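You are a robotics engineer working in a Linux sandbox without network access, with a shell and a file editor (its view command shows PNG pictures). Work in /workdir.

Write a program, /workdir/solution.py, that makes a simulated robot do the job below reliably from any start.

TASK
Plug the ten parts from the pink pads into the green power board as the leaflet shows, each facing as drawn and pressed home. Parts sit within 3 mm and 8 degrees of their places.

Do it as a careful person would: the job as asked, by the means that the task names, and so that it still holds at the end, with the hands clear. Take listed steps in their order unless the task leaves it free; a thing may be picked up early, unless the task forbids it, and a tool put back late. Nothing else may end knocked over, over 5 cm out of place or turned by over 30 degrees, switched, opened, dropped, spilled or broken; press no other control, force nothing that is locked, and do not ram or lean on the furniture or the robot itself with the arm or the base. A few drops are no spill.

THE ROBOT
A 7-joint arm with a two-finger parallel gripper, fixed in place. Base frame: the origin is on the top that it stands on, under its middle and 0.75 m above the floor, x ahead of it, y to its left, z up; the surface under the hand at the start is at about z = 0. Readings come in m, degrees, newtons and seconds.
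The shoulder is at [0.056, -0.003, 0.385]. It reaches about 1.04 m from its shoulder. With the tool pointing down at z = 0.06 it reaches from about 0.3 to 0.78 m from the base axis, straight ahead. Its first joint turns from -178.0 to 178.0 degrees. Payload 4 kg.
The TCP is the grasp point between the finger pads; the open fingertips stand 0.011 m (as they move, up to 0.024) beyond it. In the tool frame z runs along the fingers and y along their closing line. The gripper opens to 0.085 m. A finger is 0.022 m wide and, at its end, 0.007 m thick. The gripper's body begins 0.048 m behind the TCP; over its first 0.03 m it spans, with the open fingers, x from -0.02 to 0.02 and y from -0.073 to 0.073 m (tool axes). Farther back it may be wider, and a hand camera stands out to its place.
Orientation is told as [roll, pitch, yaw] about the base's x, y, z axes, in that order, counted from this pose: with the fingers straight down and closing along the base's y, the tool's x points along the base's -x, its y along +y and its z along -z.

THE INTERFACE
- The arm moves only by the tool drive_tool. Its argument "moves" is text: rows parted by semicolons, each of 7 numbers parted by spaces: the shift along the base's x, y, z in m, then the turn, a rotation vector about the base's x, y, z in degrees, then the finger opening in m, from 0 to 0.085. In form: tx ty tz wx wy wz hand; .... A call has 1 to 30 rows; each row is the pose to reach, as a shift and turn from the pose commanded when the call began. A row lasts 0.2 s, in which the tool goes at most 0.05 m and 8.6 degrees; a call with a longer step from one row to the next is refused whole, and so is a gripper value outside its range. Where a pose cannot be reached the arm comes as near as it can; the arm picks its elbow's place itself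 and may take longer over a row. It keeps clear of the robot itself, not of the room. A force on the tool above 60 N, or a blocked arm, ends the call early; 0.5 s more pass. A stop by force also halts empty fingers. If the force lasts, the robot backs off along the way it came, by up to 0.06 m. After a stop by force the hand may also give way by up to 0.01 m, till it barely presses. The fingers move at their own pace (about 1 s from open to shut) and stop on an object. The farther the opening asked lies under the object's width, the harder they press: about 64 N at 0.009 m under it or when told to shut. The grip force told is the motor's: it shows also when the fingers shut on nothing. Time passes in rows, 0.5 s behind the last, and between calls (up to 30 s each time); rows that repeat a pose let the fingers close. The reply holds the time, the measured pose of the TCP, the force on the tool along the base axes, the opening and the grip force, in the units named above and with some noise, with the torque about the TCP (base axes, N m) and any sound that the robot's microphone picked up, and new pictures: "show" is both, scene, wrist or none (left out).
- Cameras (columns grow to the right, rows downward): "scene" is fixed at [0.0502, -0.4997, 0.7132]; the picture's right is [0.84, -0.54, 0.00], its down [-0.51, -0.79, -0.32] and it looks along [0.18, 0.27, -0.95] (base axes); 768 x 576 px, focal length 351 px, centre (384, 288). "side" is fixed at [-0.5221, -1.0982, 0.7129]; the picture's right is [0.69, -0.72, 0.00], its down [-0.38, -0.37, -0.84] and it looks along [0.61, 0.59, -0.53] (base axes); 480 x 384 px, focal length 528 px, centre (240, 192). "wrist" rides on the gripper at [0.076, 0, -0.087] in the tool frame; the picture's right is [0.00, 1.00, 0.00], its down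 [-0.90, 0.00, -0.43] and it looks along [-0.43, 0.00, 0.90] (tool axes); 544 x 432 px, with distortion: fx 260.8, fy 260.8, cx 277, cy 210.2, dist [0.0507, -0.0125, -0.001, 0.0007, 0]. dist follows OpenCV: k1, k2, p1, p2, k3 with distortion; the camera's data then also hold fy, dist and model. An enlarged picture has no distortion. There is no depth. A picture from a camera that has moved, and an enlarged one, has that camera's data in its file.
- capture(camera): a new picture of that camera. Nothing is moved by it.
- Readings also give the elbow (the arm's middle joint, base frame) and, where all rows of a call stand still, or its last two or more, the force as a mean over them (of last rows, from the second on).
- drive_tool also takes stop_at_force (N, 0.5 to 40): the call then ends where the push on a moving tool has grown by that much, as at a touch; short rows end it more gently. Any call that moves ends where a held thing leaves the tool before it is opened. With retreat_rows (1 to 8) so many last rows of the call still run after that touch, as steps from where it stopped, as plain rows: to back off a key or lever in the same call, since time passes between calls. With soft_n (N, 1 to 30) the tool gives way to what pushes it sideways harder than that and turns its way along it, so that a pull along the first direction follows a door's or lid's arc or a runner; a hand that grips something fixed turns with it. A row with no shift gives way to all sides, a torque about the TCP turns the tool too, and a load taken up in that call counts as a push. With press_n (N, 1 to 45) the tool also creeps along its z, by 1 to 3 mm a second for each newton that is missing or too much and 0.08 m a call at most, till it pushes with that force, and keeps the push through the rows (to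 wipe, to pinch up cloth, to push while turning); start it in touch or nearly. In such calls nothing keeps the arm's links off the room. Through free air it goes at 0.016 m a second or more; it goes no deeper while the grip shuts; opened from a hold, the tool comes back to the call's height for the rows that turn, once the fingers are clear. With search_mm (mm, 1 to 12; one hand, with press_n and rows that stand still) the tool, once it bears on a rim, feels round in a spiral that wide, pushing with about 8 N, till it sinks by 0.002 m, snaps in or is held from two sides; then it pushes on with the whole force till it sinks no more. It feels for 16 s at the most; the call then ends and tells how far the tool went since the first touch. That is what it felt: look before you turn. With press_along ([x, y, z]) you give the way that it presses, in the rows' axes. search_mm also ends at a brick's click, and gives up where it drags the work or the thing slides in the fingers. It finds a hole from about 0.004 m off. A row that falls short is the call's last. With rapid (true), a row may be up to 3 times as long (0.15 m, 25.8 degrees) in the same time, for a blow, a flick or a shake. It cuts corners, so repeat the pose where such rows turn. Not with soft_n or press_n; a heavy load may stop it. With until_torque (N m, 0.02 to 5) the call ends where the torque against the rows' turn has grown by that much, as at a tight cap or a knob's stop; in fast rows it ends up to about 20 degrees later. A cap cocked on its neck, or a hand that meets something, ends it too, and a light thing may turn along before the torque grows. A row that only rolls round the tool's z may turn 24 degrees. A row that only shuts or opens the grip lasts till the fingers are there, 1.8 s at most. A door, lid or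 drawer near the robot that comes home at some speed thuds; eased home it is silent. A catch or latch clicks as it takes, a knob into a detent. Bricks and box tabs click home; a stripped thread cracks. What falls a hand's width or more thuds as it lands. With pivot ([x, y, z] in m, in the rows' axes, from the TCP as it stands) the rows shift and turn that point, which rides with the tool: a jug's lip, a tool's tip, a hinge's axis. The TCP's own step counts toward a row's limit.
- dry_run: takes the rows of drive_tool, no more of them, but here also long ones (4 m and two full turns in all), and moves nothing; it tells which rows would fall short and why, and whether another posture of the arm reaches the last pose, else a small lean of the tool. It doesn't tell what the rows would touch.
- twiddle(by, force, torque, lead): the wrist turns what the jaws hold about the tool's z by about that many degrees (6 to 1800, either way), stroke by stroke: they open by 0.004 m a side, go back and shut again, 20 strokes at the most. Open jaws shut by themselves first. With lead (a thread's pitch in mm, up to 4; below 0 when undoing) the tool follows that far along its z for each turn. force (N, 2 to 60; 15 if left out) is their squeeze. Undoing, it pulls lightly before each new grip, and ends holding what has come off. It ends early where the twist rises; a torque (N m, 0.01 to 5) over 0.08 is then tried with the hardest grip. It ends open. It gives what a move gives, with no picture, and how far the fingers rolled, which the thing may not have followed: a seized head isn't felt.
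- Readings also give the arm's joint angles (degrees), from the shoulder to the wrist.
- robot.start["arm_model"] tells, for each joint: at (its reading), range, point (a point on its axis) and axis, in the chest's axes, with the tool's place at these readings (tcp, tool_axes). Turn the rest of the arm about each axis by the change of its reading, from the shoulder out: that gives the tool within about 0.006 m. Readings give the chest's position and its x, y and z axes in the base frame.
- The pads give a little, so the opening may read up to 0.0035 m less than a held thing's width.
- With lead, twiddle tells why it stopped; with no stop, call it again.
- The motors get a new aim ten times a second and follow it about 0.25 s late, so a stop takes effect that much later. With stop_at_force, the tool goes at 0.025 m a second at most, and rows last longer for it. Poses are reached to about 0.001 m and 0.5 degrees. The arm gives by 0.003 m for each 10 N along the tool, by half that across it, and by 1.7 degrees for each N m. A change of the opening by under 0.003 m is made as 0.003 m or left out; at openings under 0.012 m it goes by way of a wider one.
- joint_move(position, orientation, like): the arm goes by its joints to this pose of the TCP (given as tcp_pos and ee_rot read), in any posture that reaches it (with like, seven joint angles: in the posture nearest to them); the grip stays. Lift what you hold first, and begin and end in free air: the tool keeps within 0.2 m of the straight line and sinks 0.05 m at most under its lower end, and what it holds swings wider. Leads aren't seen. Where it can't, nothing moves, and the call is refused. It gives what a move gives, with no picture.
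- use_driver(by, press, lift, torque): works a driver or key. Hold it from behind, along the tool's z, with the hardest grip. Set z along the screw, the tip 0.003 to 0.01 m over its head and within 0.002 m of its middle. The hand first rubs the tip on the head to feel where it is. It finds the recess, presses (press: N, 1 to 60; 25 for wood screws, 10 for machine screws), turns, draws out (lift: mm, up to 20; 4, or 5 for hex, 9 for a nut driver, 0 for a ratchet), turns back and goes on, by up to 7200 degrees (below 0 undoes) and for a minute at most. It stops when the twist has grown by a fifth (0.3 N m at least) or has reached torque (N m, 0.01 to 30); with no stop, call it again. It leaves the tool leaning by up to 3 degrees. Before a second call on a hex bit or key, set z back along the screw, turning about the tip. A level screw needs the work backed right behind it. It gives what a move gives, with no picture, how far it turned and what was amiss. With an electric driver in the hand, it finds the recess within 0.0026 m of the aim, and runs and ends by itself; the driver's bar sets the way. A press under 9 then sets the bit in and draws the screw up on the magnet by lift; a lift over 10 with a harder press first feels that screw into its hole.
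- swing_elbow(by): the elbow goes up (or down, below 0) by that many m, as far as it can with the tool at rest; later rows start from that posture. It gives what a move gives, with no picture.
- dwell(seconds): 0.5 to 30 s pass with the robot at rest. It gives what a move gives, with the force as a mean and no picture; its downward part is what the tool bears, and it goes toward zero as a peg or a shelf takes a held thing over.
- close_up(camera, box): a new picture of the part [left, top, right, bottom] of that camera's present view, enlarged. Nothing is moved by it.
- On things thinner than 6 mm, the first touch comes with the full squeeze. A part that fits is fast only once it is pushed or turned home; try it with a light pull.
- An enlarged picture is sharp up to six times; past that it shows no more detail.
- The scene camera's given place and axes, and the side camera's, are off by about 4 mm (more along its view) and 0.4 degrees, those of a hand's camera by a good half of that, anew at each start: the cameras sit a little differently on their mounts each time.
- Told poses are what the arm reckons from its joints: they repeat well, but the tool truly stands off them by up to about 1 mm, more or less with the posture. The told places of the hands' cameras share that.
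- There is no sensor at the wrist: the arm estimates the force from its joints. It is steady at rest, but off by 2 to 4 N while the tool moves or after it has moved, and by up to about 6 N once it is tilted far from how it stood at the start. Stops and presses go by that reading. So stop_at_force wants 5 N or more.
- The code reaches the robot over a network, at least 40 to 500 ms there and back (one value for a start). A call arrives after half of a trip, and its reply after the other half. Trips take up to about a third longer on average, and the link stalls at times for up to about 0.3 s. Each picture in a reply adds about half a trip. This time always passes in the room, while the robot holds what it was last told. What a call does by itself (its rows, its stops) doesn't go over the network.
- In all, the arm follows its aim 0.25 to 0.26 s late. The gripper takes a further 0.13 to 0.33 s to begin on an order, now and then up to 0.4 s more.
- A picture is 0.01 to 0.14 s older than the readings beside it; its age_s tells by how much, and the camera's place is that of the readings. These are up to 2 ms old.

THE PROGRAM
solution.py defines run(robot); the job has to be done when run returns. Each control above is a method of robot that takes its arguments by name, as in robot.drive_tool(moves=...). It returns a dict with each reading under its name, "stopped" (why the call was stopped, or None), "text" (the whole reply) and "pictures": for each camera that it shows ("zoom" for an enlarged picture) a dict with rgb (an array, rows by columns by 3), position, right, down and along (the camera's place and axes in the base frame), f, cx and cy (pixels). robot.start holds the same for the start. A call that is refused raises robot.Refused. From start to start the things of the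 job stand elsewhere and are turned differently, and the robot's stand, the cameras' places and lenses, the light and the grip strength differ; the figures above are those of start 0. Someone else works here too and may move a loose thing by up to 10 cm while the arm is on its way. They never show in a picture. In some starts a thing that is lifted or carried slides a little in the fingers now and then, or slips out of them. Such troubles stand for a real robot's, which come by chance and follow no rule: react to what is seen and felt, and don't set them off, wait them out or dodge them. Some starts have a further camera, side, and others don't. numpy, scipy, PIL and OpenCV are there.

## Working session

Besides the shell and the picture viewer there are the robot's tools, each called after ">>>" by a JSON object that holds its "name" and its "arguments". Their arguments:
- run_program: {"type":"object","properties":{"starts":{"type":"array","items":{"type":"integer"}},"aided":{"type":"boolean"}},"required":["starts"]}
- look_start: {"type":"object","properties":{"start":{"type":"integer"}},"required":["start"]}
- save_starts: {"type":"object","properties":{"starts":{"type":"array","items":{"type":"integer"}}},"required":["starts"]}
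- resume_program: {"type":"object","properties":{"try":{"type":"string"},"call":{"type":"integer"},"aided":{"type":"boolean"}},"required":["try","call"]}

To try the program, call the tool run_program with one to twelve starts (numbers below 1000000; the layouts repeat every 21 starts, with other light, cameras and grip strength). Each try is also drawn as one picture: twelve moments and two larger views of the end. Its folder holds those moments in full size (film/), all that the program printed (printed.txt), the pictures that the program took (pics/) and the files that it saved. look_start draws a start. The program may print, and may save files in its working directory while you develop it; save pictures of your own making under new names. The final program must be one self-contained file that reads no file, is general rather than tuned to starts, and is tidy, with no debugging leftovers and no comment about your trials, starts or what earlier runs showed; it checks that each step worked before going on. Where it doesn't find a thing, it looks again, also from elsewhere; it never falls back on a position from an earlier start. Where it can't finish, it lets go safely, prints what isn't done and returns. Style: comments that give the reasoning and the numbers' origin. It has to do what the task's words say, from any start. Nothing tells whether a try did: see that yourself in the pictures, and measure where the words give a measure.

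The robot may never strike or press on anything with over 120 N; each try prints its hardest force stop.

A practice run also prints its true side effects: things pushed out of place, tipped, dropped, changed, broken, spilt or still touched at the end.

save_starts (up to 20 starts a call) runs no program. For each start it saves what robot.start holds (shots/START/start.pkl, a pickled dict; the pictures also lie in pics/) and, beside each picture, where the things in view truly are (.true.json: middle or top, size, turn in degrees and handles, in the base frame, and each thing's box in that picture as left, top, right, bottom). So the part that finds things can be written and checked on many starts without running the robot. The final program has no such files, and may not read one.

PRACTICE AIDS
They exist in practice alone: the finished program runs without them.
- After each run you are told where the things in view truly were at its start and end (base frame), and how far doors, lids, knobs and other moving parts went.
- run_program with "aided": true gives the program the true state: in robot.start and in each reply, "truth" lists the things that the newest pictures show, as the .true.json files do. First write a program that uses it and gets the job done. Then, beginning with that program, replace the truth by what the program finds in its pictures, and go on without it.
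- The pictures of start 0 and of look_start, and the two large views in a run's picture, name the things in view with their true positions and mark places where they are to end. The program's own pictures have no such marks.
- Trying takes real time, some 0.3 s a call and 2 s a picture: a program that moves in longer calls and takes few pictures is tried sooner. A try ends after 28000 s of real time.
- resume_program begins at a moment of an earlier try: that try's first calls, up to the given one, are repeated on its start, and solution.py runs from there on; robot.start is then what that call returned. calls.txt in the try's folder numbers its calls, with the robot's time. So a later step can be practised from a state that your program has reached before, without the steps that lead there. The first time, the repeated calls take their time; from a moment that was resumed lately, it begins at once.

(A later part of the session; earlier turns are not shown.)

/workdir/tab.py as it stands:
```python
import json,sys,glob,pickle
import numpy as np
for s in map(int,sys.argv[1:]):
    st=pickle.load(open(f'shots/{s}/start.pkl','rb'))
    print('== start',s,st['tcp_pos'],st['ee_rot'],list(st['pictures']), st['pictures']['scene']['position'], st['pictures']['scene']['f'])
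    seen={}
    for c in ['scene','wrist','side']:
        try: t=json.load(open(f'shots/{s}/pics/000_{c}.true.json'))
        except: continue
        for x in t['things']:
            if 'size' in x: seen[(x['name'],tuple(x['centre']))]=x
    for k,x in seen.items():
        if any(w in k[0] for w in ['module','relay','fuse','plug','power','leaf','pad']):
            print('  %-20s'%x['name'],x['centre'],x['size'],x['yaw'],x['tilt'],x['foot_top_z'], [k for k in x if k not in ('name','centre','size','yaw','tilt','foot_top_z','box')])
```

View /workdir/pics/m1.png

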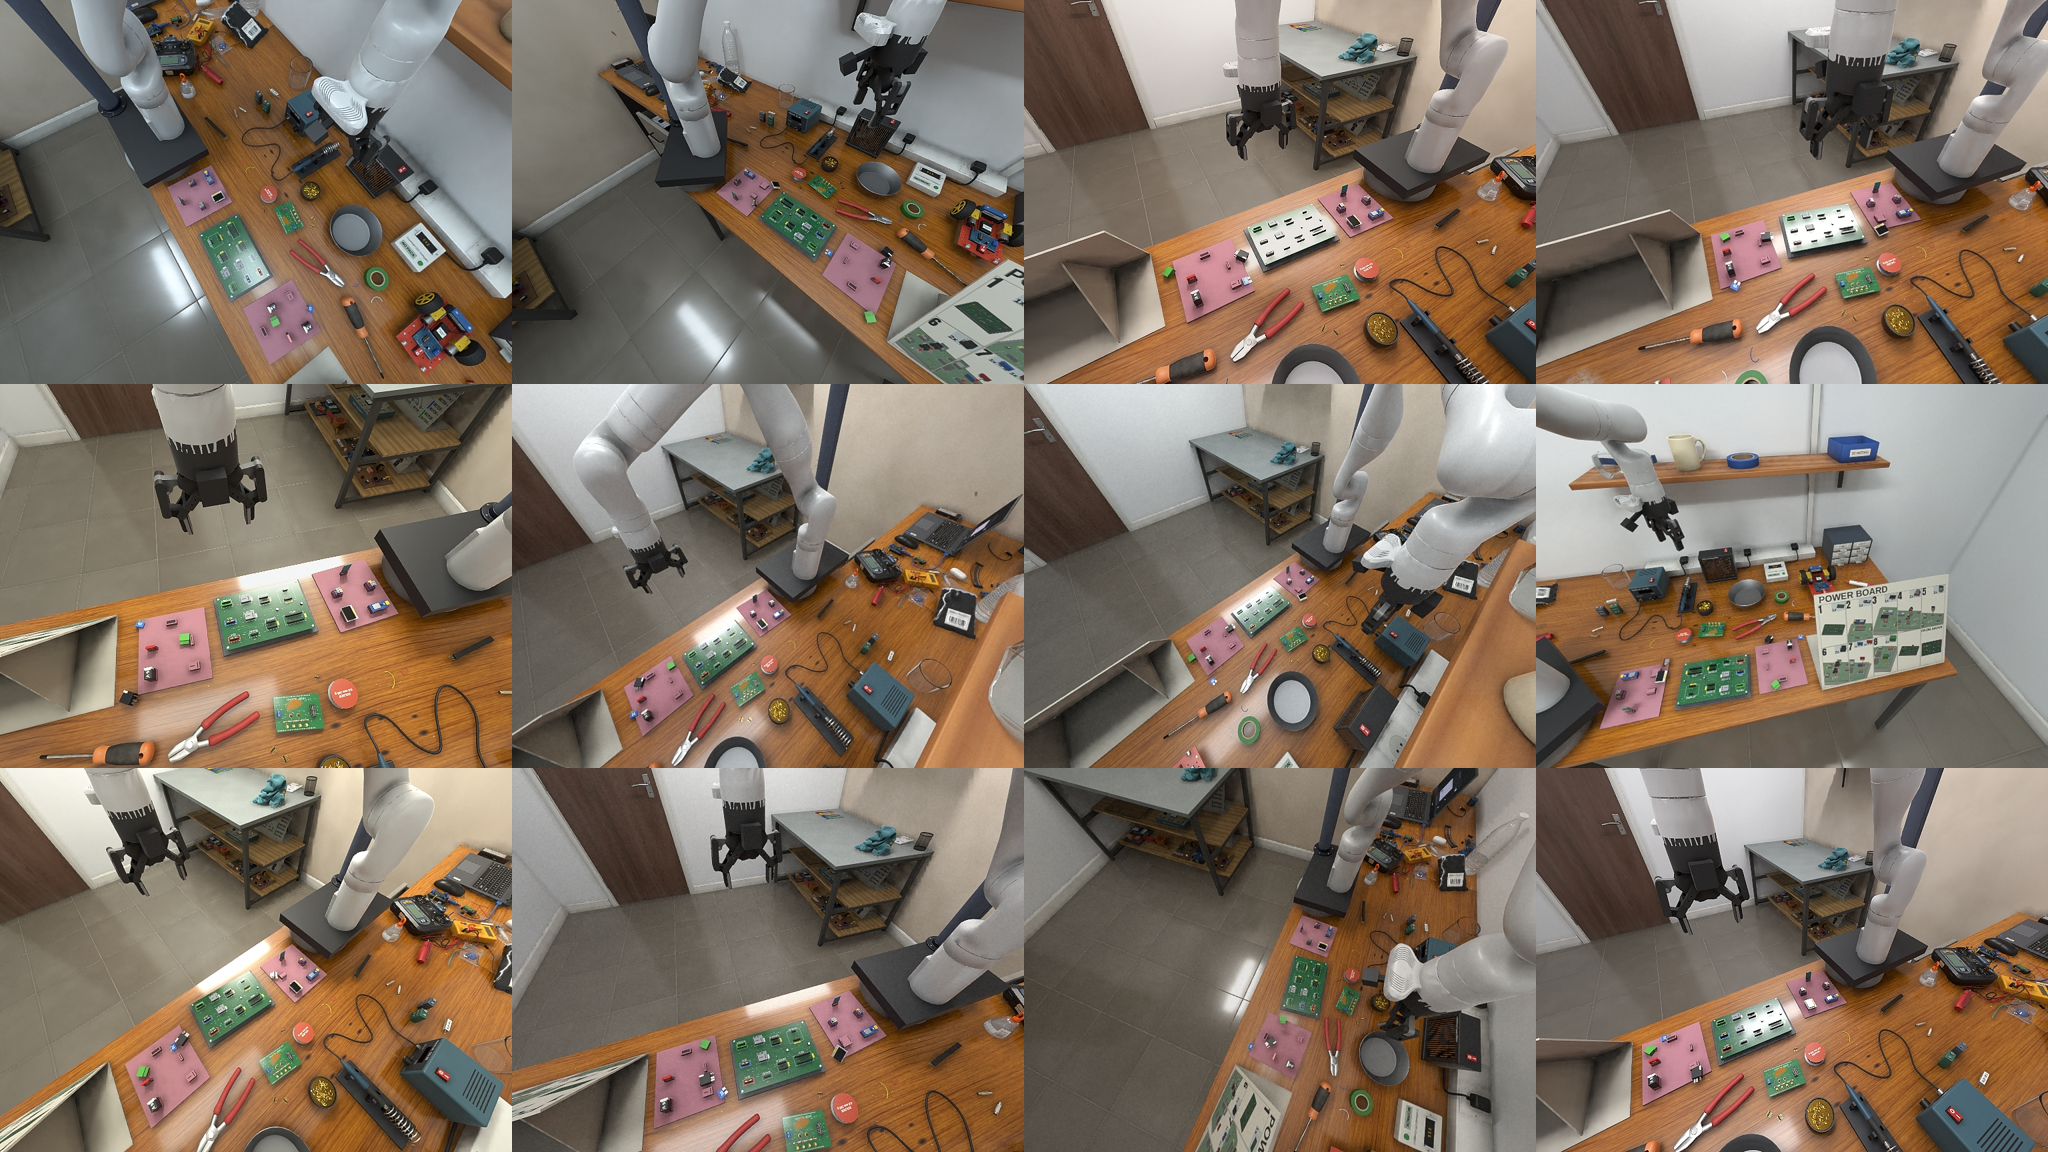

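View /workdir/pics/m2.png

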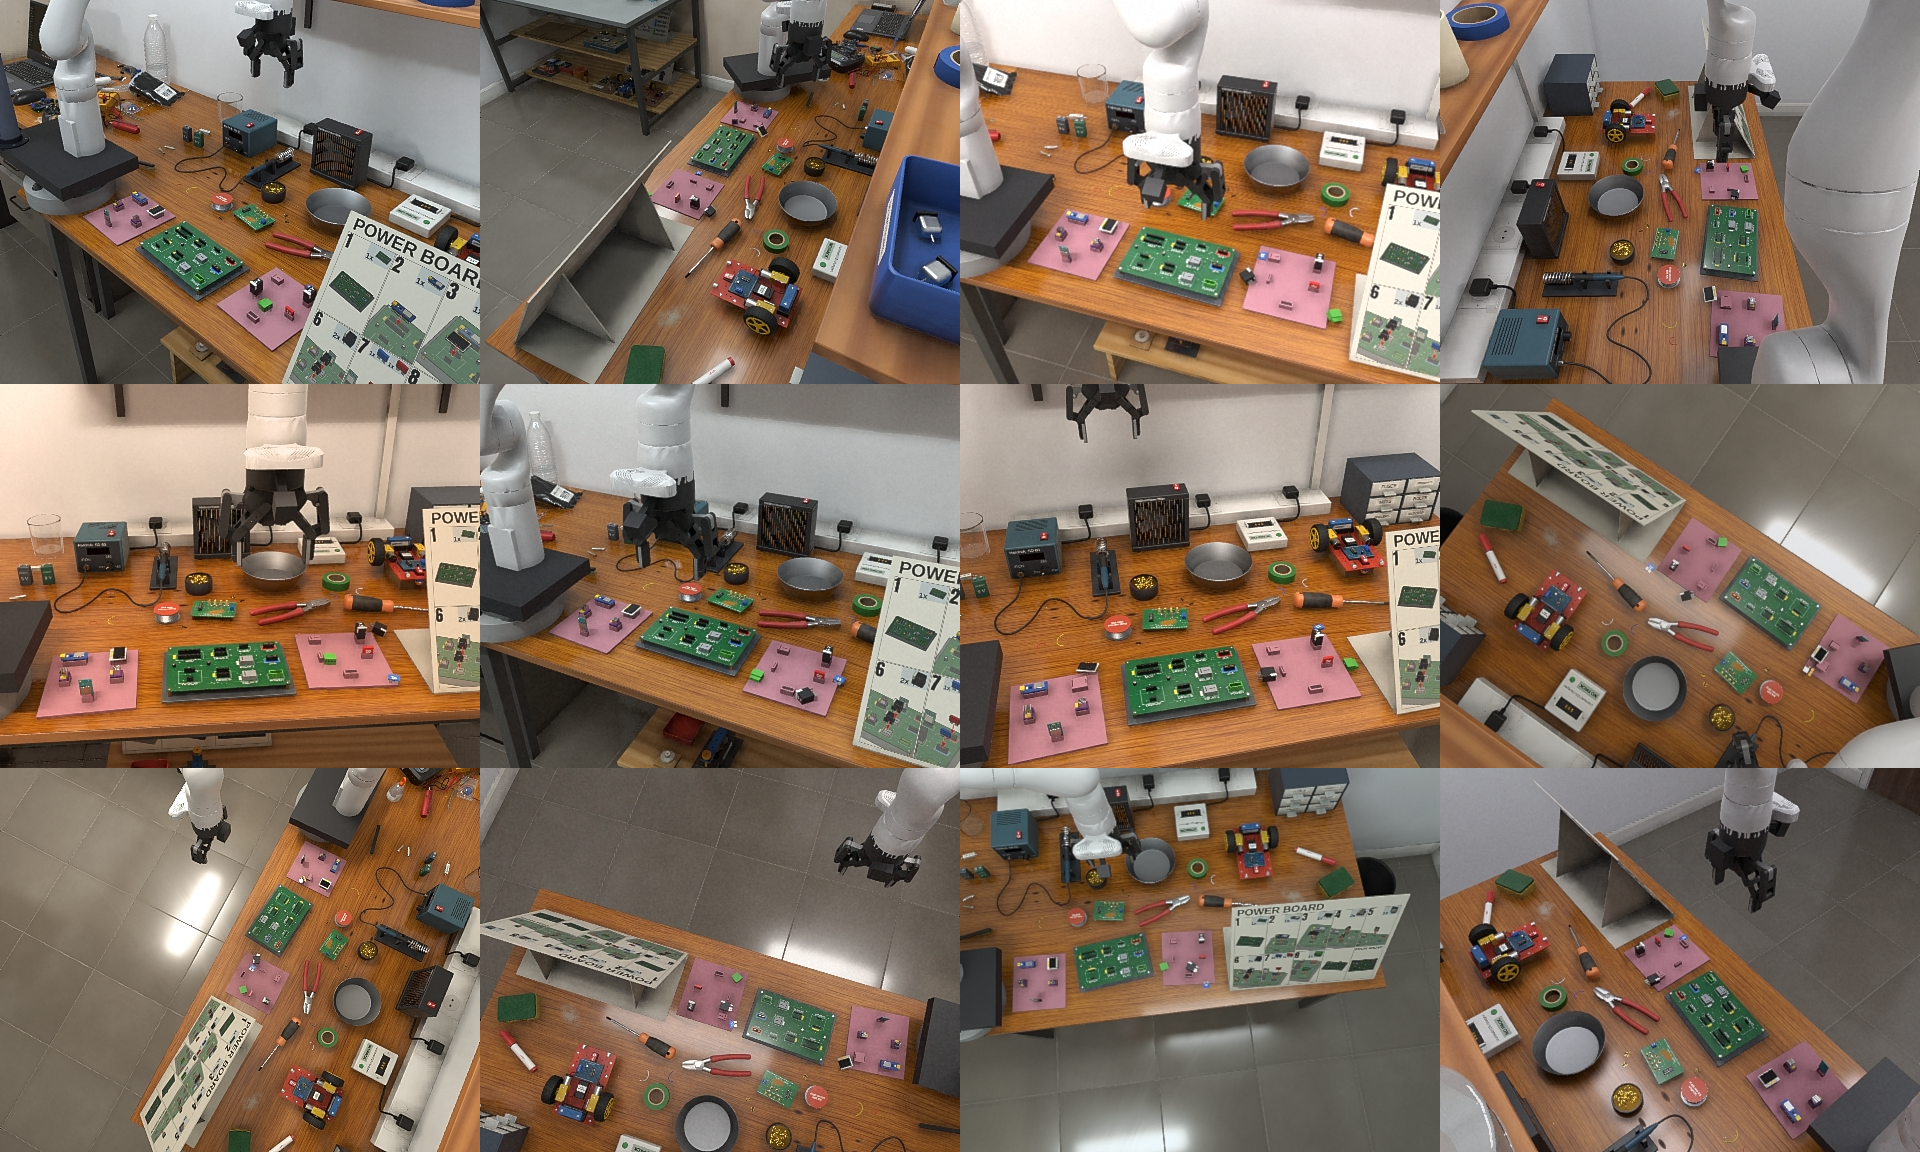

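```bash
cd /workdir; mkdir -p dev; cat > dev/base.py <<'E'
import numpy as np, cv2, pickle, json
from scipy.spatial.transform import Rotation as Rot
R0=np.diag([-1.,1.,-1.])
def rpy2R(e): return Rot.from_euler('xyz',e,degrees=True).as_matrix()@R0
def Rz(d): return Rot.from_euler('z',d,degrees=True).as_matrix()
def Rax(ax,d): return Rot.from_rotvec(np.asarray(ax,float)/np.linalg.norm(ax)*np.radians(d)).as_matrix()
class Arm:
    def __init__(s,robot):
        s.r=robot; s.last=robot.start
        s.p=np.array(s.last['tcp_pos']); s.R=rpy2R(s.last['ee_rot']); s.g=min(.085,s.last['finger_gap'])
        s.n=0
    def rows(s,p,R,g,step=.045,ang=8.0,hold=0):
        d=np.asarray(p)-s.p; w=Rot.from_matrix(R@s.R.T).as_rotvec(degrees=True)
        n=max(1,int(np.ceil(max(np.linalg.norm(d)/step,np.linalg.norm(w)/ang))))
        rows=[np.r_[d*(i+1)/n,w*(i+1)/n,g] for i in range(n)]
        rows+= [rows[-1]]*hold
        return rows
    def go(s,p=None,R=None,g=None,step=.045,ang=8.0,hold=1,**kw):
        p=s.p if p is None else np.array(p,float); R=s.R if R is None else R; g=s.g if g is None else g
        rows=s.rows(p,R,g,step,ang,hold)
        while rows:
            rr=rows[:30]; rows=rows[30:]
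            txt='; '.join(' '.join('%.5f'%v for v in r) for r in rr)
            s.last=s.r.drive_tool(moves=txt,**kw)
            s.p=s.p+rr[-1][:3]; s.R=Rot.from_rotvec(rr[-1][3:6],degrees=True).as_matrix()@s.R; s.g=g
            if s.last['stopped']:
                print('STOP',s.last['stopped']); s.p=np.array(s.last['tcp_pos']); s.R=rpy2R(s.last['ee_rot']); break
            if rows: rows=s.rows(p,R,g,step,ang,hold)
        return s.last
    def save(s,name,rep):
        pickle.dump(rep,open(name+'.pkl','wb'))
E
cat > dev/ex1.py <<'E'
def run(robot):
    a=Arm(robot)
    print(robot.start.keys())
    r=robot.close_up(camera='scene',box=[410,280,630,460]); a.save('leaf',r)
    print(r['text'], {k:v for k,v in r['pictures']['zoom'].items() if k!='rgb'}, r['pictures']['zoom']['rgb'].shape)
    for i,b in enumerate([[410,300,520,385],[510,290,620,375],[415,375,525,460],[510,365,620,450]]):
        r=robot.close_up(camera='scene',box=b)
    T={t['name']:t for t in robot.start['truth']}
    c=np.array(T['power board']['centre'])
    R=Rz(45)@R0
    for nm,c in [('board',c),('mod',np.array([.184,-.12,0])),('rel',np.array([.488,-.424,0]))]:
        p=np.r_[c[:2],0.14]-Rz(45)@np.array([.02,0,0])
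        r=a.go(p,R,.085,show='wrist'); print(r['text']); a.save(nm,r)
        for b in [[130,0,410,220],[0,0,280,220],[264,0,544,220],[130,100,410,320]]:
            r=robot.close_up(camera='wrist',box=b)
        print({k:v for k,v in r['pictures']['zoom'].items() if k!='rgb'}, r['pictures']['zoom']['rgb'].shape)
E
cat dev/base.py dev/ex1.py > solution.py
```

```text
(no output)
```

>>> {"name": "run_program", "arguments": {"starts": [7], "aided": true}}

```text
start 7: the program ran to its end; ended at 21 s after 20 calls; force stops 0; side effects: none; picture: runs/004_start7/film.png
truly, at the start (base frame, m): power board middle [0.337, -0.287, 0.016], turned -48.0 degrees; controller module middle [0.197, -0.06, 0.018], turned -45.0 degrees; display module middle [0.249, -0.143, 0.015], turned -138.0 degrees; driver module middle [0.153, -0.092, 0.022], turned 45.0 degrees; driver module middle [0.284, -0.111, 0.014], turned 46.0 degrees; radio module middle [0.144, -0.16, 0.03], turned -45.0 degrees; relay middle [0.534, -0.342, 0.011], turned 94.0 degrees; relay middle [0.553, -0.419, 0.025], turned 45.0 degrees; red blade fuse middle [0.515, -0.457, 0.02], turned -45.0 degrees; blue blade fuse middle [0.612, -0.428, 0.002], turned -57.0 degrees; terminal plug middle [0.424, -0.455, 0.013], turned 164.0 degrees; fume extractor switch middle [0.718, 0.017, 0.149], turned to -10.0 degrees (shut -10.0, open 10.0); soldering iron middle [0.505, 0.066, 0.036], turned 45.0 degrees; brass wool middle [0.509, -0.042, 0.022], slid to -0.0 (shut 0.0, open 0.012); soldering station switch middle [0.458, 0.189, 0.091], turned to -10.0 degrees (shut -10.0, open 10.0); extractor rotor middle [0.681, 0.045, 0.074], turned to 0.0 degrees (shut 0.0, open 360.0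)
truly, at the end (base frame, m): power board middle [0.337, -0.287, 0.016], turned -48.0 degrees; controller module middle [0.197, -0.06, 0.018], turned -45.0 degrees; display module middle [0.249, -0.143, 0.015], turned -138.0 degrees; driver module middle [0.153, -0.092, 0.022], turned 45.0 degrees; driver module middle [0.284, -0.111, 0.014], turned 46.0 degrees; radio module middle [0.144, -0.16, 0.03], turned -45.0 degrees; relay middle [0.534, -0.342, 0.011], turned 94.0 degrees; relay middle [0.553, -0.419, 0.025], turned 45.0 degrees; red blade fuse middle [0.515, -0.457, 0.02], turned -45.0 degrees; blue blade fuse middle [0.612, -0.428, 0.002], turned -57.0 degrees; terminal plug middle [0.424, -0.455, 0.013], turned 164.0 degrees; pin header offcut middle [0.38, -0.13, 0.001], turned -65.0 degrees; lamp circuit board middle [0.456, -0.138, 0.011], turned -54.0 degrees; solder reel middle [0.382, -0.078, 0.011], turned -45.0 degrees; pliers middle [0.559, -0.265, 0.008], turned -28.0 degrees; pin header offcut middle [0.534, -0.147, 0.001], turned -15.0 degrees
truly, parts that move: fume extractor switch turns from -10 (shut) to 10 (open) degrees: -10 at the start, -10 to -10 on the way, -10 at the end; brass wool slides from 0 (shut) to 12 (open) mm: -0 at the start, -0 to -0 on the way, -0 at the end; soldering station switch turns from -10 (shut) to 10 (open) degrees: -10 at the start, -10 to -10 on the way, -10 at the end; extractor rotor turns from 0 (shut) to 360 (open) degrees: 0 at the start, 0 to 0 on the way, 0 at the end
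 -51.2, 'cy': 25.6, 'age_s': 0.118} (576, 768, 3)
time: 6.5
tcp_pos: [0.3629, -0.2339, 0.1794]
ee_rot: [0.0, 0.0, 34.6]
force: [0.0, 0.8, -0.3]
wrist_torque: [-0.27, 0.0, -0.11]
finger_gap: 0.0852
gripper_force: 0.1
joint angles: [-75.7, 97.1, -117.0, 115.2, 84.8, 117.4, 175.5]
elbow: [0.1488, -0.409, 0.3391]
out of reach, approached as far as the arm can: row 8 (row 8: joint 6, 7 at its end (1 is at the shoulder); short by 0.045 m and 5.0 degrees)
joints allow a turn about the tool's z of: [360.0, 0.0]
chest position: [0.0001, -0.0001, 0.3848]
chest axes: [[1.0, 0.0, 0.0], [0.0, 1.0, 0.0], [0.0, 0.0, 1.0]]
{'position': array([ 0.3015, -0.2772,  0.2679]), 'right': array([-0.5676,  0.8233,  0.0009]), 'down': array([0.7434, 0.512 , 0.4302]), 'along': array([ 0.3537,  0.2449, -0.9028]), 'f': 513.4, 'cx': 285.6, 'cy': 217.6, 'age_s': 0.096} (435, 544, 3)
time: 12.2
tcp_pos: [0.2434, -0.103, 0.18]
ee_rot: [0.0, 0.1, 34.6]
force: [-0.1, -0.9, -1.3]
wrist_torque: [-0.01, -0.17, -0.02]
finger_gap: 0.0852
gripper_force: 0.0
joint angles: [-79.9, 67.7, -100.8, 145.0, 68.4, 77.9, 149.7]
elbow: [0.1149, -0.3831, 0.55]
out of reach, approached as far as the arm can: row 5 (row 5: joint 4 at its end (1 is at the shoulder); short by 0.012 m and 0.0 degrees)
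joints allow a turn about the tool's z of: [360.0, -30.0]
chest position: [0.0001, -0.0001, 0.3848]
chest axes: [[1.0, 0.0, 0.0], [0.0, 1.0, 0.0], [0.0, 0.0, 1.0]]
{'position': array([ 0.1822, -0.1466,  0.268 ]), 'right': array([-0.5678,  0.8231,  0.001 ]), 'down': array([0.7432, 0.5122, 0.4304]), 'along': array([ 0.3538,  0.2452, -0.9026]), 'f': 513.4, 'cx': 285.6, 'cy': 217.6, 'age_s': 0.098} (435, 544, 3)
time: 18.1
tcp_pos: [0.3737, -0.2322, 0.1797]
ee_rot: [0.0, 0.0, 34.6]
force: [-0.6, -0.3, -0.4]
wrist_torque: [-0.17, -0.21, -0.03]
finger_gap: 0.0852
gripper_force: 0.1
joint angles: [-74.2, 97.0, -116.9, 113.8, 85.5, 117.4, 175.6]
elbow: [0.16, -0.407, 0.3391]
out of reach, approached as far as the arm can: row 5 (row 5: joint 6, 7 at its end (1 is at the shoulder); short by 0.032 m and 0.0 degrees)
joints allow a turn about the tool's z of: [360.0, 0.0]
chest position: [0.0001, -0.0001, 0.3848]
chest axes: [[1.0, 0.0, 0.0], [0.0, 1.0, 0.0], [0.0, 0.0, 1.0]]
{'position': array([ 0.3122, -0.2755,  0.2682]), 'right': array([-5.676e-01,  8.234e-01,  8.000e-04]), 'down': array([0.7433, 0.512 , 0.4305]), 'along': array([ 0.3541,  0.245 , -0.9026]), 'f': 513.4, 'cx': 285.6, 'cy': 217.6, 'age_s': 0.119} (435, 544, 3)
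```

```bash
cd /workdir; ls runs/004_start7 runs/004_start7/pics; cat runs/004_start7/calls.txt | cut -c1-200; head -c 1500 runs/004_start7/printed.txt
```

```text
runs/004_start7:
board.pkl
calls.txt
film
film.png
leaf.pkl
mod.pkl
pics
printed.txt
rel.pkl
solution.py

runs/004_start7/pics:
000_scene.json
000_scene.png
000_side.json
000_side.png
000_wrist.json
000_wrist.png
001_zoom.json
001_zoom.png
002_zoom.json
002_zoom.png
003_zoom.json
003_zoom.png
004_zoom.json
004_zoom.png
005_zoom.json
005_zoom.png
006_wrist.json
006_wrist.png
008_zoom.json
008_zoom.png
009_zoom.json
009_zoom.png
010_zoom.json
010_zoom.png
011_zoom.json
011_zoom.png
012_wrist.json
012_wrist.png
014_zoom.json
014_zoom.png
015_zoom.json
015_zoom.png
016_zoom.json
016_zoom.png
017_zoom.json
017_zoom.png
018_wrist.json
018_wrist.png
020_zoom.json
020_zoom.png
021_zoom.json
021_zoom.png
022_zoom.json
022_zoom.png
023_zoom.json
023_zoom.png
1 0.3 s close_up
2 0.9 s close_up
3 1.6 s close_up
4 2.3 s close_up
5 3.0 s close_up
6 6.5 s drive_tool
7 7.2 s close_up
8 7.8 s close_up
9 8.5 s close_up
10 9.2 s close_up
11 12.2 s drive_tool
12 12.9 s close_up
13 13.6 s close_up
14 14.3 s close_up
15 14.9 s close_up
16 18.1 s drive_tool
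17 18.8 s close_up
18 19.5 s close_up
19 20.2 s close_up
20 20.9 s close_up
dict_keys(['stopped', 'text', 'time', 'tcp_pos', 'ee_rot', 'force', 'wrist_torque', 'finger_gap', 'gripper_force', 'joint angles', 'elbow', 'chest position', 'chest axes', 'truth', 'pictures', 'arm_model'])
3.20 times; it has an f, cx and cy of its own {'position': array([ 0.2208, -0.6495,  0.7129]), 'right': array([ 0.5449, -0.8385,  0.    ]), 'down': array([-0.5649, -0.3671, -0.739 ]), 'along': array([ 0.6197,  0.4027, -0.6737]), 'f': 1069.4, 'cx': -51.2, 'cy': 25.6, 'age_s': 0.118} (576, 768, 3)
time: 6.5
tcp_pos: [0.3629, -0.2339, 0.1794]
ee_rot: [0.0, 0.0, 34.6]
force: [0.0, 0.8, -0.3]
wrist_torque: [-0.27, 0.0, -0.11]
finger_gap: 0.0852
gripper_force: 0.1
joint angles: [-75.7, 97.1, -117.0, 115.2, 84.8, 117.4, 175.5]
elbow: [0.1488, -0.409, 0.3391]
out of reach, approached as far as the arm can: row 8 (row 8: joint 6, 7 at its end (1 is at the shoulder); short by 0.045 m and 5.0 degrees)
joints allow a turn about the tool's z of: [360.0, 0.0]
chest position: [0.0001, -0.0001, 0.3848]
chest axes: [[1.0, 0.0, 0.0], [0.0, 1.0, 0.0], [0.0, 0.0, 1.0]]
{'position': array([ 0.3015, -0.2772,  0.2679]), 'right': array([-0.5676,  0.8233,  0.0009]), 'down': array([0.7434, 0.512 , 0.4302]), 'along': array([ 0.3537,  0.2449, -0.9028]), 'f': 513.4, 'cx': 285.6, 'cy': 217.6, 'age_s': 0.096} (435, 544, 3)
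time: 12.2
tcp_pos: [0.2434, -0.103, 0.18]
ee_rot: [0.0, 0.1, 34.6]
force: [-0.1, -0.9, -1.3]
wrist_torque: [-0.01, -0.17, -0.02]
finger_gap: 0.0852
gripper_force: 0.0
joint angles: [
```

View /workdir/runs/004_start7/pics/001_zoom.png

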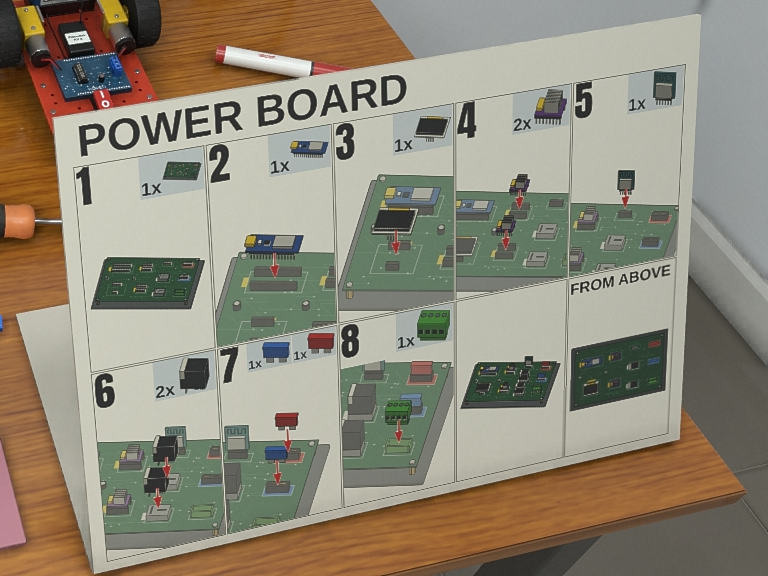

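View /workdir/runs/004_start7/pics/008_zoom.png

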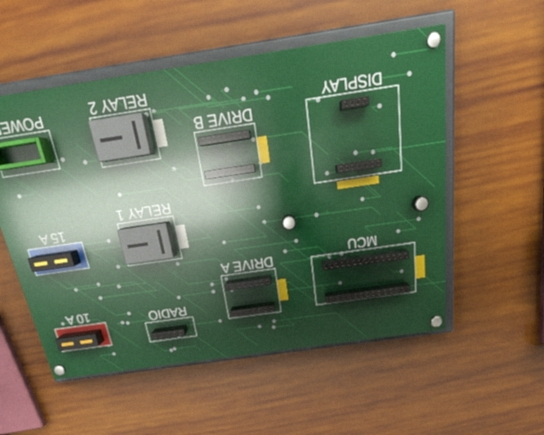

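View /workdir/runs/004_start7/pics/012_wrist.png

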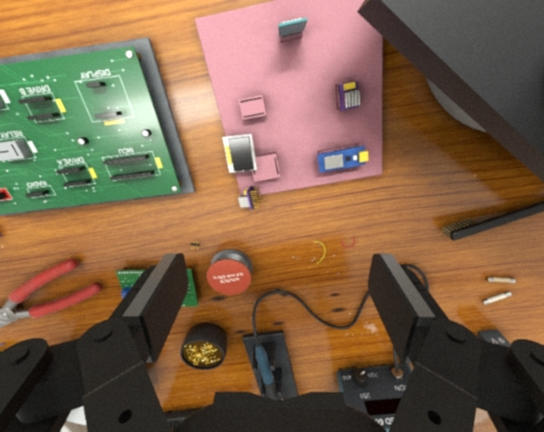

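```bash
cd /workdir; python3 -c "
from PIL import Image
ims=[Image.open(f'runs/004_start7/pics/00{s}_zoom.png') for s in range(2,6)]
W=Image.new('RGB',(768*2,600*2))
for i,m in enumerate(ims): W.paste(m,(768*(i%2),600*(i//2)))
W.save('pics/m1.png')"
```

```text
(no output)
```

View /workdir/pics/m1.png

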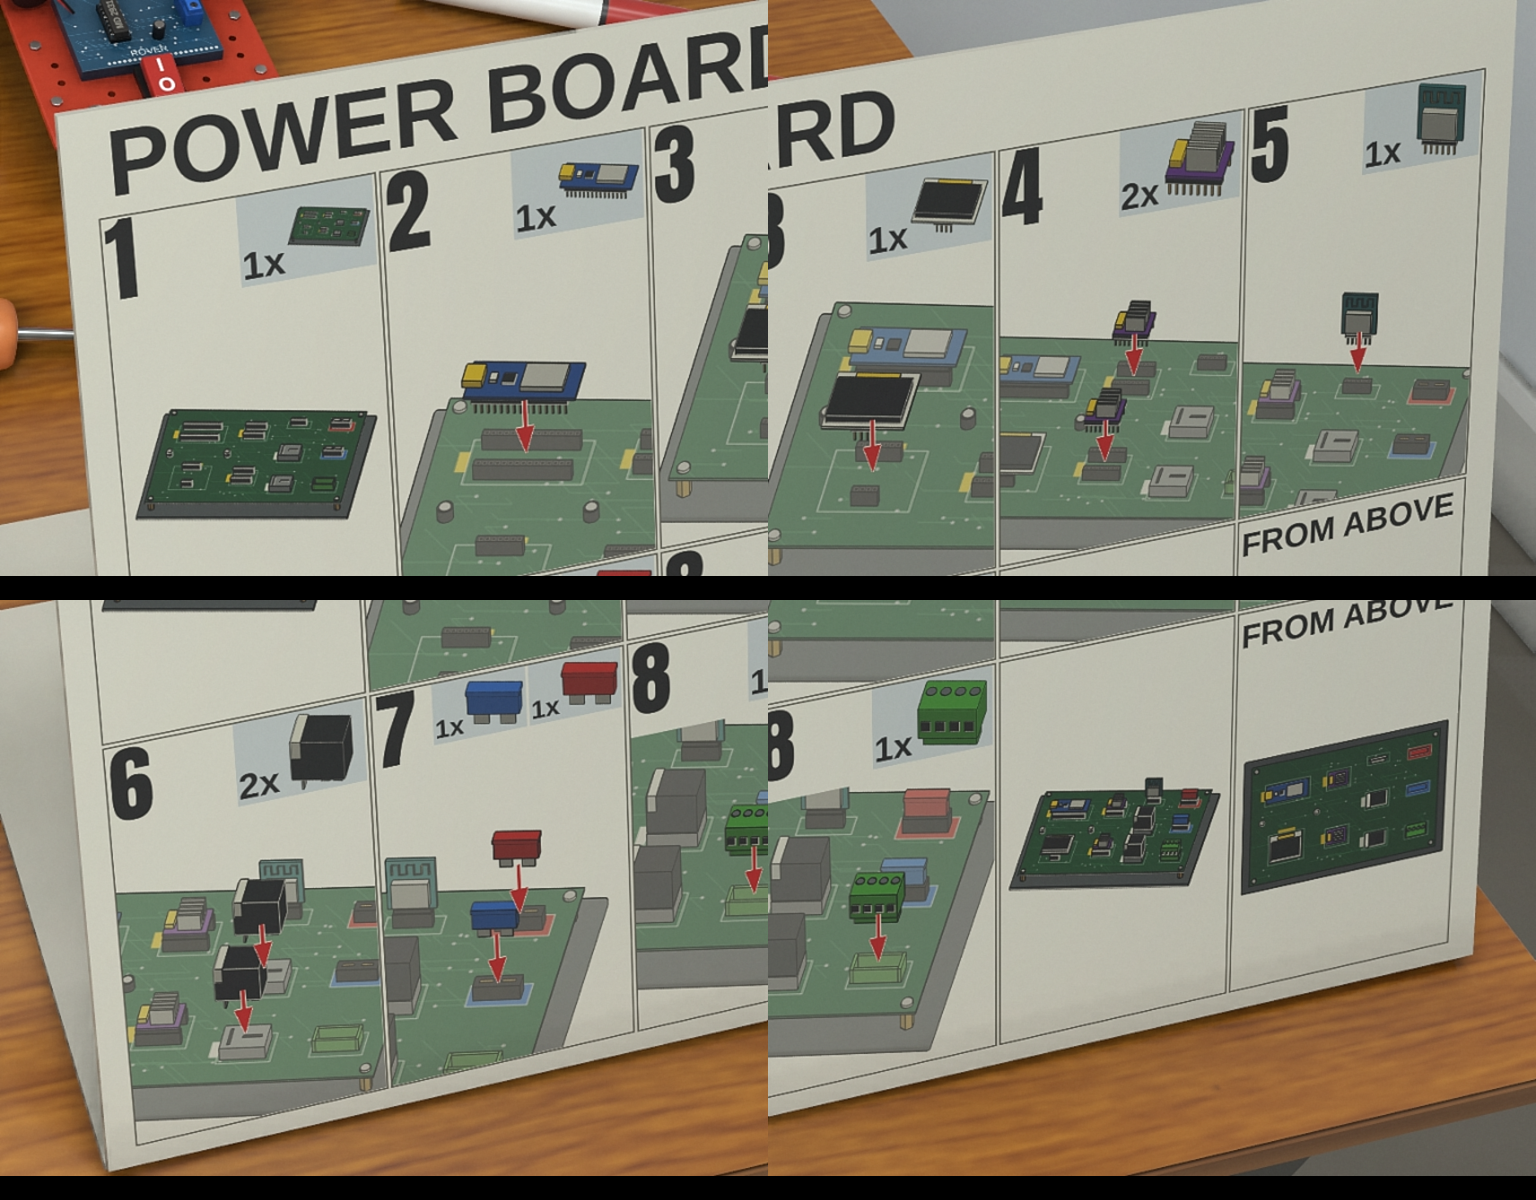

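```bash
cd /workdir
cat > dev/kin.py <<'E'
class Kin:
    def __init__(s,start):
        m=start['arm_model']; C=np.array(start['chest axes']).T; c=np.array(start['chest position'])
        s.at=np.radians(m['at']); s.lim=np.radians(m['range'])
        s.pt=np.array(m['point'])@C.T+c; s.ax=np.array(m['axis'])@C.T; s.ax/=np.linalg.norm(s.ax,axis=1)[:,None]
        s.T0=np.eye(4); s.T0[:3,3]=C@m['tcp']+c; s.T0[:3,:3]=Rot.from_matrix(C@np.array(m['tool_axes']).T).as_matrix()
        T,P,A=s.fk(np.zeros(7)); s.Z=(T,P,A)
        s.S=np.r_[P[0,:2],P[1,2]]; s.L1=P[3,2]-P[1,2]; s.L2=P[5,2]-P[3,2]; s.L3=T[2,3]-P[5,2]; s.C=T[:3,:3]
    def fk(s,q):
        R=np.eye(3); t=np.zeros(3); P=[];A=[]
        Rs=Rot.from_rotvec(s.ax*(q-s.at)[:,None]).as_matrix()
        for i in range(7):
            P.append(R@s.pt[i]+t); A.append(R@s.ax[i])
            t=t+R@(s.pt[i]-Rs[i]@s.pt[i]); R=R@Rs[i]
        T=np.eye(4); T[:3,:3]=R@s.T0[:3,:3]; T[:3,3]=R@s.T0[:3,3]+t
        return T,np.array(P),np.array(A)
    def polish(s,q,p,R):
        for _ in range(6):
            T,P,A=s.fk(q); e=np.r_[p-T[:3,3],Rot.from_matrix(R@T[:3,:3].T).as_rotvec()]
            if np.abs(e).max()<1e-4: return q
            J=np.c_[np.cross(A,T[:3,3]-P),A].T
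            q=q+J.T@np.linalg.solve(J@J.T+1e-6*np.eye(6),e)
        return q if np.abs(e).max()<2e-3 else None
    def cands(s,p,R):
        W=p-R[:,2]*s.L3; v=W-s.S; d=np.linalg.norm(v); u=v/d
        c4=(d*d-s.L1**2-s.L2**2)/(2*s.L1*s.L2)
        if abs(c4)>1: return np.zeros((0,7)),np.zeros(0)
        q4=np.arccos(c4); a=(d*d+s.L1**2-s.L2**2)/(2*d); h=np.sqrt(s.L1**2-a*a)
        e1=np.array([0,0,1.])-u*u[2]; e1/=np.linalg.norm(e1); e2=np.cross(u,e1)
        psi=np.radians(np.arange(-70,71,5.))
        E=u*a+h*(np.cos(psi)[:,None]*e1+np.sin(psi)[:,None]*e2)
        z3=E/s.L1; z4=(v-E)/s.L2; y=np.cross(z3,z4); y/=np.linalg.norm(y,axis=1)[:,None]
        R3=np.stack([np.cross(y,z3),y,z3],2); R4=np.stack([np.cross(y,z4),y,z4],2)
        def zyz(M):
            a=np.stack([np.arctan2(M[:,1,2],M[:,0,2]),np.arccos(np.clip(M[:,2,2],-1,1)),np.arctan2(M[:,2,1],-M[:,2,0])],1)
            return a,a*[1,-1,1]+[np.pi,0,np.pi]
        out=[]
        for a in zyz(R3):
            for b in zyz(R4.transpose(0,2,1)@R@s.C.T):
                out.append(np.c_[a[:,0],a[:,1],-a[:,2],np.full(len(psi),q4),-b[:,0],b[:,1],-b[:,2]])
        q=np.concatenate(out); q=(q+np.pi)%(2*np.pi)-np.pi
        return q,np.tile(psi,4)
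    def ik(s,p,R,near=None):
        q,psi=s.cands(np.asarray(p,float),R)
        if not len(q): return None
        m=np.degrees(np.minimum(q-s.lim[:,0],s.lim[:,1]-q))
        need=np.array([10,8,10,2,10,4,10])
        ok=(m>need).all(1)
        if not ok.any(): return None
        cost=psi**2+(np.maximum(0,1-m/30)**2).sum(1)+(q[:,1]<0)*2+(q[:,5]<0)*.3
        if near is not None: cost=cost+.02*((q-near)**2).sum(1)
        i=np.argmin(np.where(ok,cost,1e9))
        return s.polish(q[i],np.asarray(p,float),R)
def R2rpy(R): return Rot.from_matrix(R@R0).as_euler('xyz',degrees=True)
CAMP=np.array([.076,0,-.087]); CAMR=np.array([[0,1,0],[-.9026,0,-.4305],[-.4305,0,.9026]]).T
def jmove(a,K,p,R):
    q=K.ik(p,R,np.radians(a.last['joint angles']))
    if q is None: print('no ik',p); return None
    try: r=a.r.joint_move(position=[float(x) for x in p],orientation=[float(x) for x in R2rpy(R)],like=[float(x) for x in np.degrees(q)])
    except a.r.Refused as e: print('refused',e,np.degrees(q).round()); return None
    a.last=r; a.p=np.array(p,float); a.R=R
    print('jm',np.degrees(q).round(),np.round(r['joint angles']),np.round((np.array(r['tcp_pos'])-p)*1e3,1),Rot.from_matrix(rpy2R(r['ee_rot'])@R.T).as_rotvec(degrees=True).round(2),r['time'],r['stopped'])
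    return r
def view_pose(X,az,el,dist,off=0):
    # camera looks at X from azimuth az (where the camera stands), elevation el; off: angle of target above the optical axis
    d=-np.array([np.cos(np.radians(el))*np.cos(np.radians(az)),np.cos(np.radians(el))*np.sin(np.radians(az)),np.sin(np.radians(el))])
    pitch=(90-el)-25.5+off
    R=Rz(az+180)@Rax([0,1,0],-pitch)@R0
    return np.asarray(X)-d*dist-R@CAMP,R
def zoom_at(a,X,k):
    r=a.last; R=rpy2R(r['ee_rot']); c=np.array(r['tcp_pos'])+R@CAMP; v=(R@CAMR).T@(np.asarray(X)-c)
    u=277+260.8*v[0]/v[2]; w=210+260.8*v[1]/v[2]
    bw,bh=544/k,432/k
    l=min(max(u-bw/2,0),544-bw); t=min(max(w-bh/2,0),432-bh)
    return a.r.close_up(camera='wrist',box=[l,t,l+bw,t+bh])
E
cat > dev/t1.py <<'E'
exec(open('dev/base.py').read()); exec(open('dev/kin.py').read())
np.set_printoptions(precision=4,suppress=True,linewidth=150)
s=pickle.load(open('shots/0/start.pkl','rb')); K=Kin(s)
print(K.Z,K.S,K.L1,K.L2,K.L3)
print(np.degrees(K.ik(np.array(s['tcp_pos']),R0)),s['joint angles'])
for X in [(0.083,-0.174),(0.029,-0.162),(-0.028,-0.201),(0.075,-0.248),(0.026,-0.425),(0.091,-0.685),(0.037,-.735),(.612,-.428)]:
  for t in range(0,45,3):
    az=np.degrees(np.arctan2(X[1],X[0]-.06))
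    row=[]
    for yaw in range(0,360,45):
        R=Rax(Rz(az)@[0,1,0],t)@Rz(yaw)@R0
        q=K.ik(np.r_[X,.02]-R[:,2]*.02,R); row.append(q is not None)
    if any(row): print(X,t,row, None if q is None else np.degrees(q).round()); break
E
python3 dev/t1.py
```

```text
(array([[-1.    , -0.0001, -0.0001,  0.0599],
       [ 0.0001, -1.    , -0.0001,  0.0013],
       [-0.0001, -0.0001,  1.    ,  1.4296],
       [ 0.    ,  0.    ,  0.    ,  1.    ]]), array([[ 0.06  , -0.    ,  0.2566],
       [ 0.06  , -0.0054,  0.3849],
       [ 0.06  , -0.0118,  0.5953],
       [ 0.0599, -0.0054,  0.8057],
       [ 0.0599,  0.001 ,  1.0142],
       [ 0.0599,  0.0011,  1.1201],
       [ 0.0599,  0.0013,  1.2875]]), array([[ 0.    ,  0.    ,  1.    ],
       [ 0.0002,  1.    ,  0.    ],
       [ 0.    , -0.0001, -1.    ],
       [ 0.0001,  1.    ,  0.    ],
       [ 0.0001,  0.0001, -1.    ],
       [ 0.0001,  1.    ,  0.0001],
       [ 0.0001,  0.0001, -1.    ]])) [ 0.06   -0.      0.3849] 0.42078311537024626 0.3144240828950452 0.3095001168835163
[ -56.4807   25.2846    0.0186   91.119    -0.0104   63.6002 -123.4933] [-54.6, 25.2, 2.7, 91.1, -1.3, 63.7, -122.3]
(0.083, -0.174) 15 [True, True, True, True, True, True, True, True] [ -83.   52.    0.  141.    0.    2. -142.]
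(0.029, -0.162) 15 [True, True, True, True, True, True, True, True] [-96.  52.   6. 143. -94.   5. -29.]
(-0.028, -0.201) 6 [True, True, True, True, True, True, True, True] [-109.   50.    7.  143. -143.    8.   32.]
(0.075, -0.248) 3 [True, True, True, True, True, True, True, True] [ -82.   49.    7.  141. -144.    8.    5.]
(0.026, -0.425) 0 [True, True, True, True, True, True, True, True] [ -95.   51.   -0.  111.    0.   18. -130.]
(0.091, -0.685) 0 [True, True, True, True, True, True, True, True] [ -88.   75.   -0.   42.    0.   63. -137.]
(0.612, -0.428) 0 [True, True, True, True, True, True, True, True] [ -44.   80.  -25.   36. -153.  -68.  -16.]
```

```bash
cd /workdir; cat > dev/ex2.py <<'E'
def run(robot):
    a=Arm(robot); K=Kin(robot.start); log=[]
    T=[t for t in robot.start['truth'] if any(w in t['name'] for w in ['module','relay','fuse','plug']) and 'pad' not in t['name']]
    B=[t for t in robot.start['truth'] if t['name']=='power board'][0]
    def shot(tag,X,k):
        r=zoom_at(a,X,k); z=r['pictures']['zoom']
        log.append(dict(tag=tag,X=list(X),z=z,tcp=a.last['tcp_pos'],rot=a.last['ee_rot'],q=a.last['joint angles']))
    def visit(p,R):
        if K.ik(p,R) is None: print('skip',p); return False
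        if a.p[2]<.15: a.go(a.p+[0,0,.16-a.p[2]])
        if jmove(a,K,np.r_[p[:2],max(p[2],.16)],R) is None: return False
        r=a.go(p,R,hold=2); print('   ',r['joint angles'],np.round((np.array(r['tcp_pos'])-p)*1e3,1))
        return True
    bc=np.array(B['centre']); RB=Rz(B['yaw'])
    for az in [180,90,0,-90]:
        p,R=view_pose(bc,az,75,.25,10)
        if visit(p,R):
            r=robot.capture(camera='wrist'); log.append(dict(tag='wide',X=list(bc),z=r['pictures']['wrist'],tcp=a.last['tcp_pos'],rot=a.last['ee_rot'],q=a.last['joint angles']))
            shot('board',bc,2.0)
            for dx in (-.055,.055): shot('half',bc+RB@[dx,0,0],2.8)
    for dx in (-.065,-.005,.06):
      for az,el in [(180,88),(180,50),(90,50)]:
        p,R=view_pose(bc+RB@[dx,0,0],az,el,.19,20 if el>80 else 0)
        if visit(p,R):
            for dy in (-.033,.033): shot('sock',bc+RB@[dx,dy,0],4.5)
    groups=[[t for t in T if t['centre'][1]>-.4],[t for t in T if t['centre'][1]<-.4]]
    for gi,G in enumerate(groups):
        c=np.mean([t['centre'] for t in G],0)
        for az,el in ([(180,85),(-90,85),(-90,45),(-140,45),(-40,45),(180,55),(0,55)] if gi==0 else [(180,85),(90,85),(90,45),(140,45),(40,45),(180,45),(0,45)]):
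            p,R=view_pose(c,az,el,.19,20 if el>80 else 0)
            if visit(p,R):
                for t in G: shot(t['name'],t['centre'],6)
    a.go(a.p+[0,0,.1])
    pickle.dump(log,open('log.pkl','wb'))
E
cat dev/base.py dev/kin.py dev/ex2.py > solution.py
```

```text
(no output)
```

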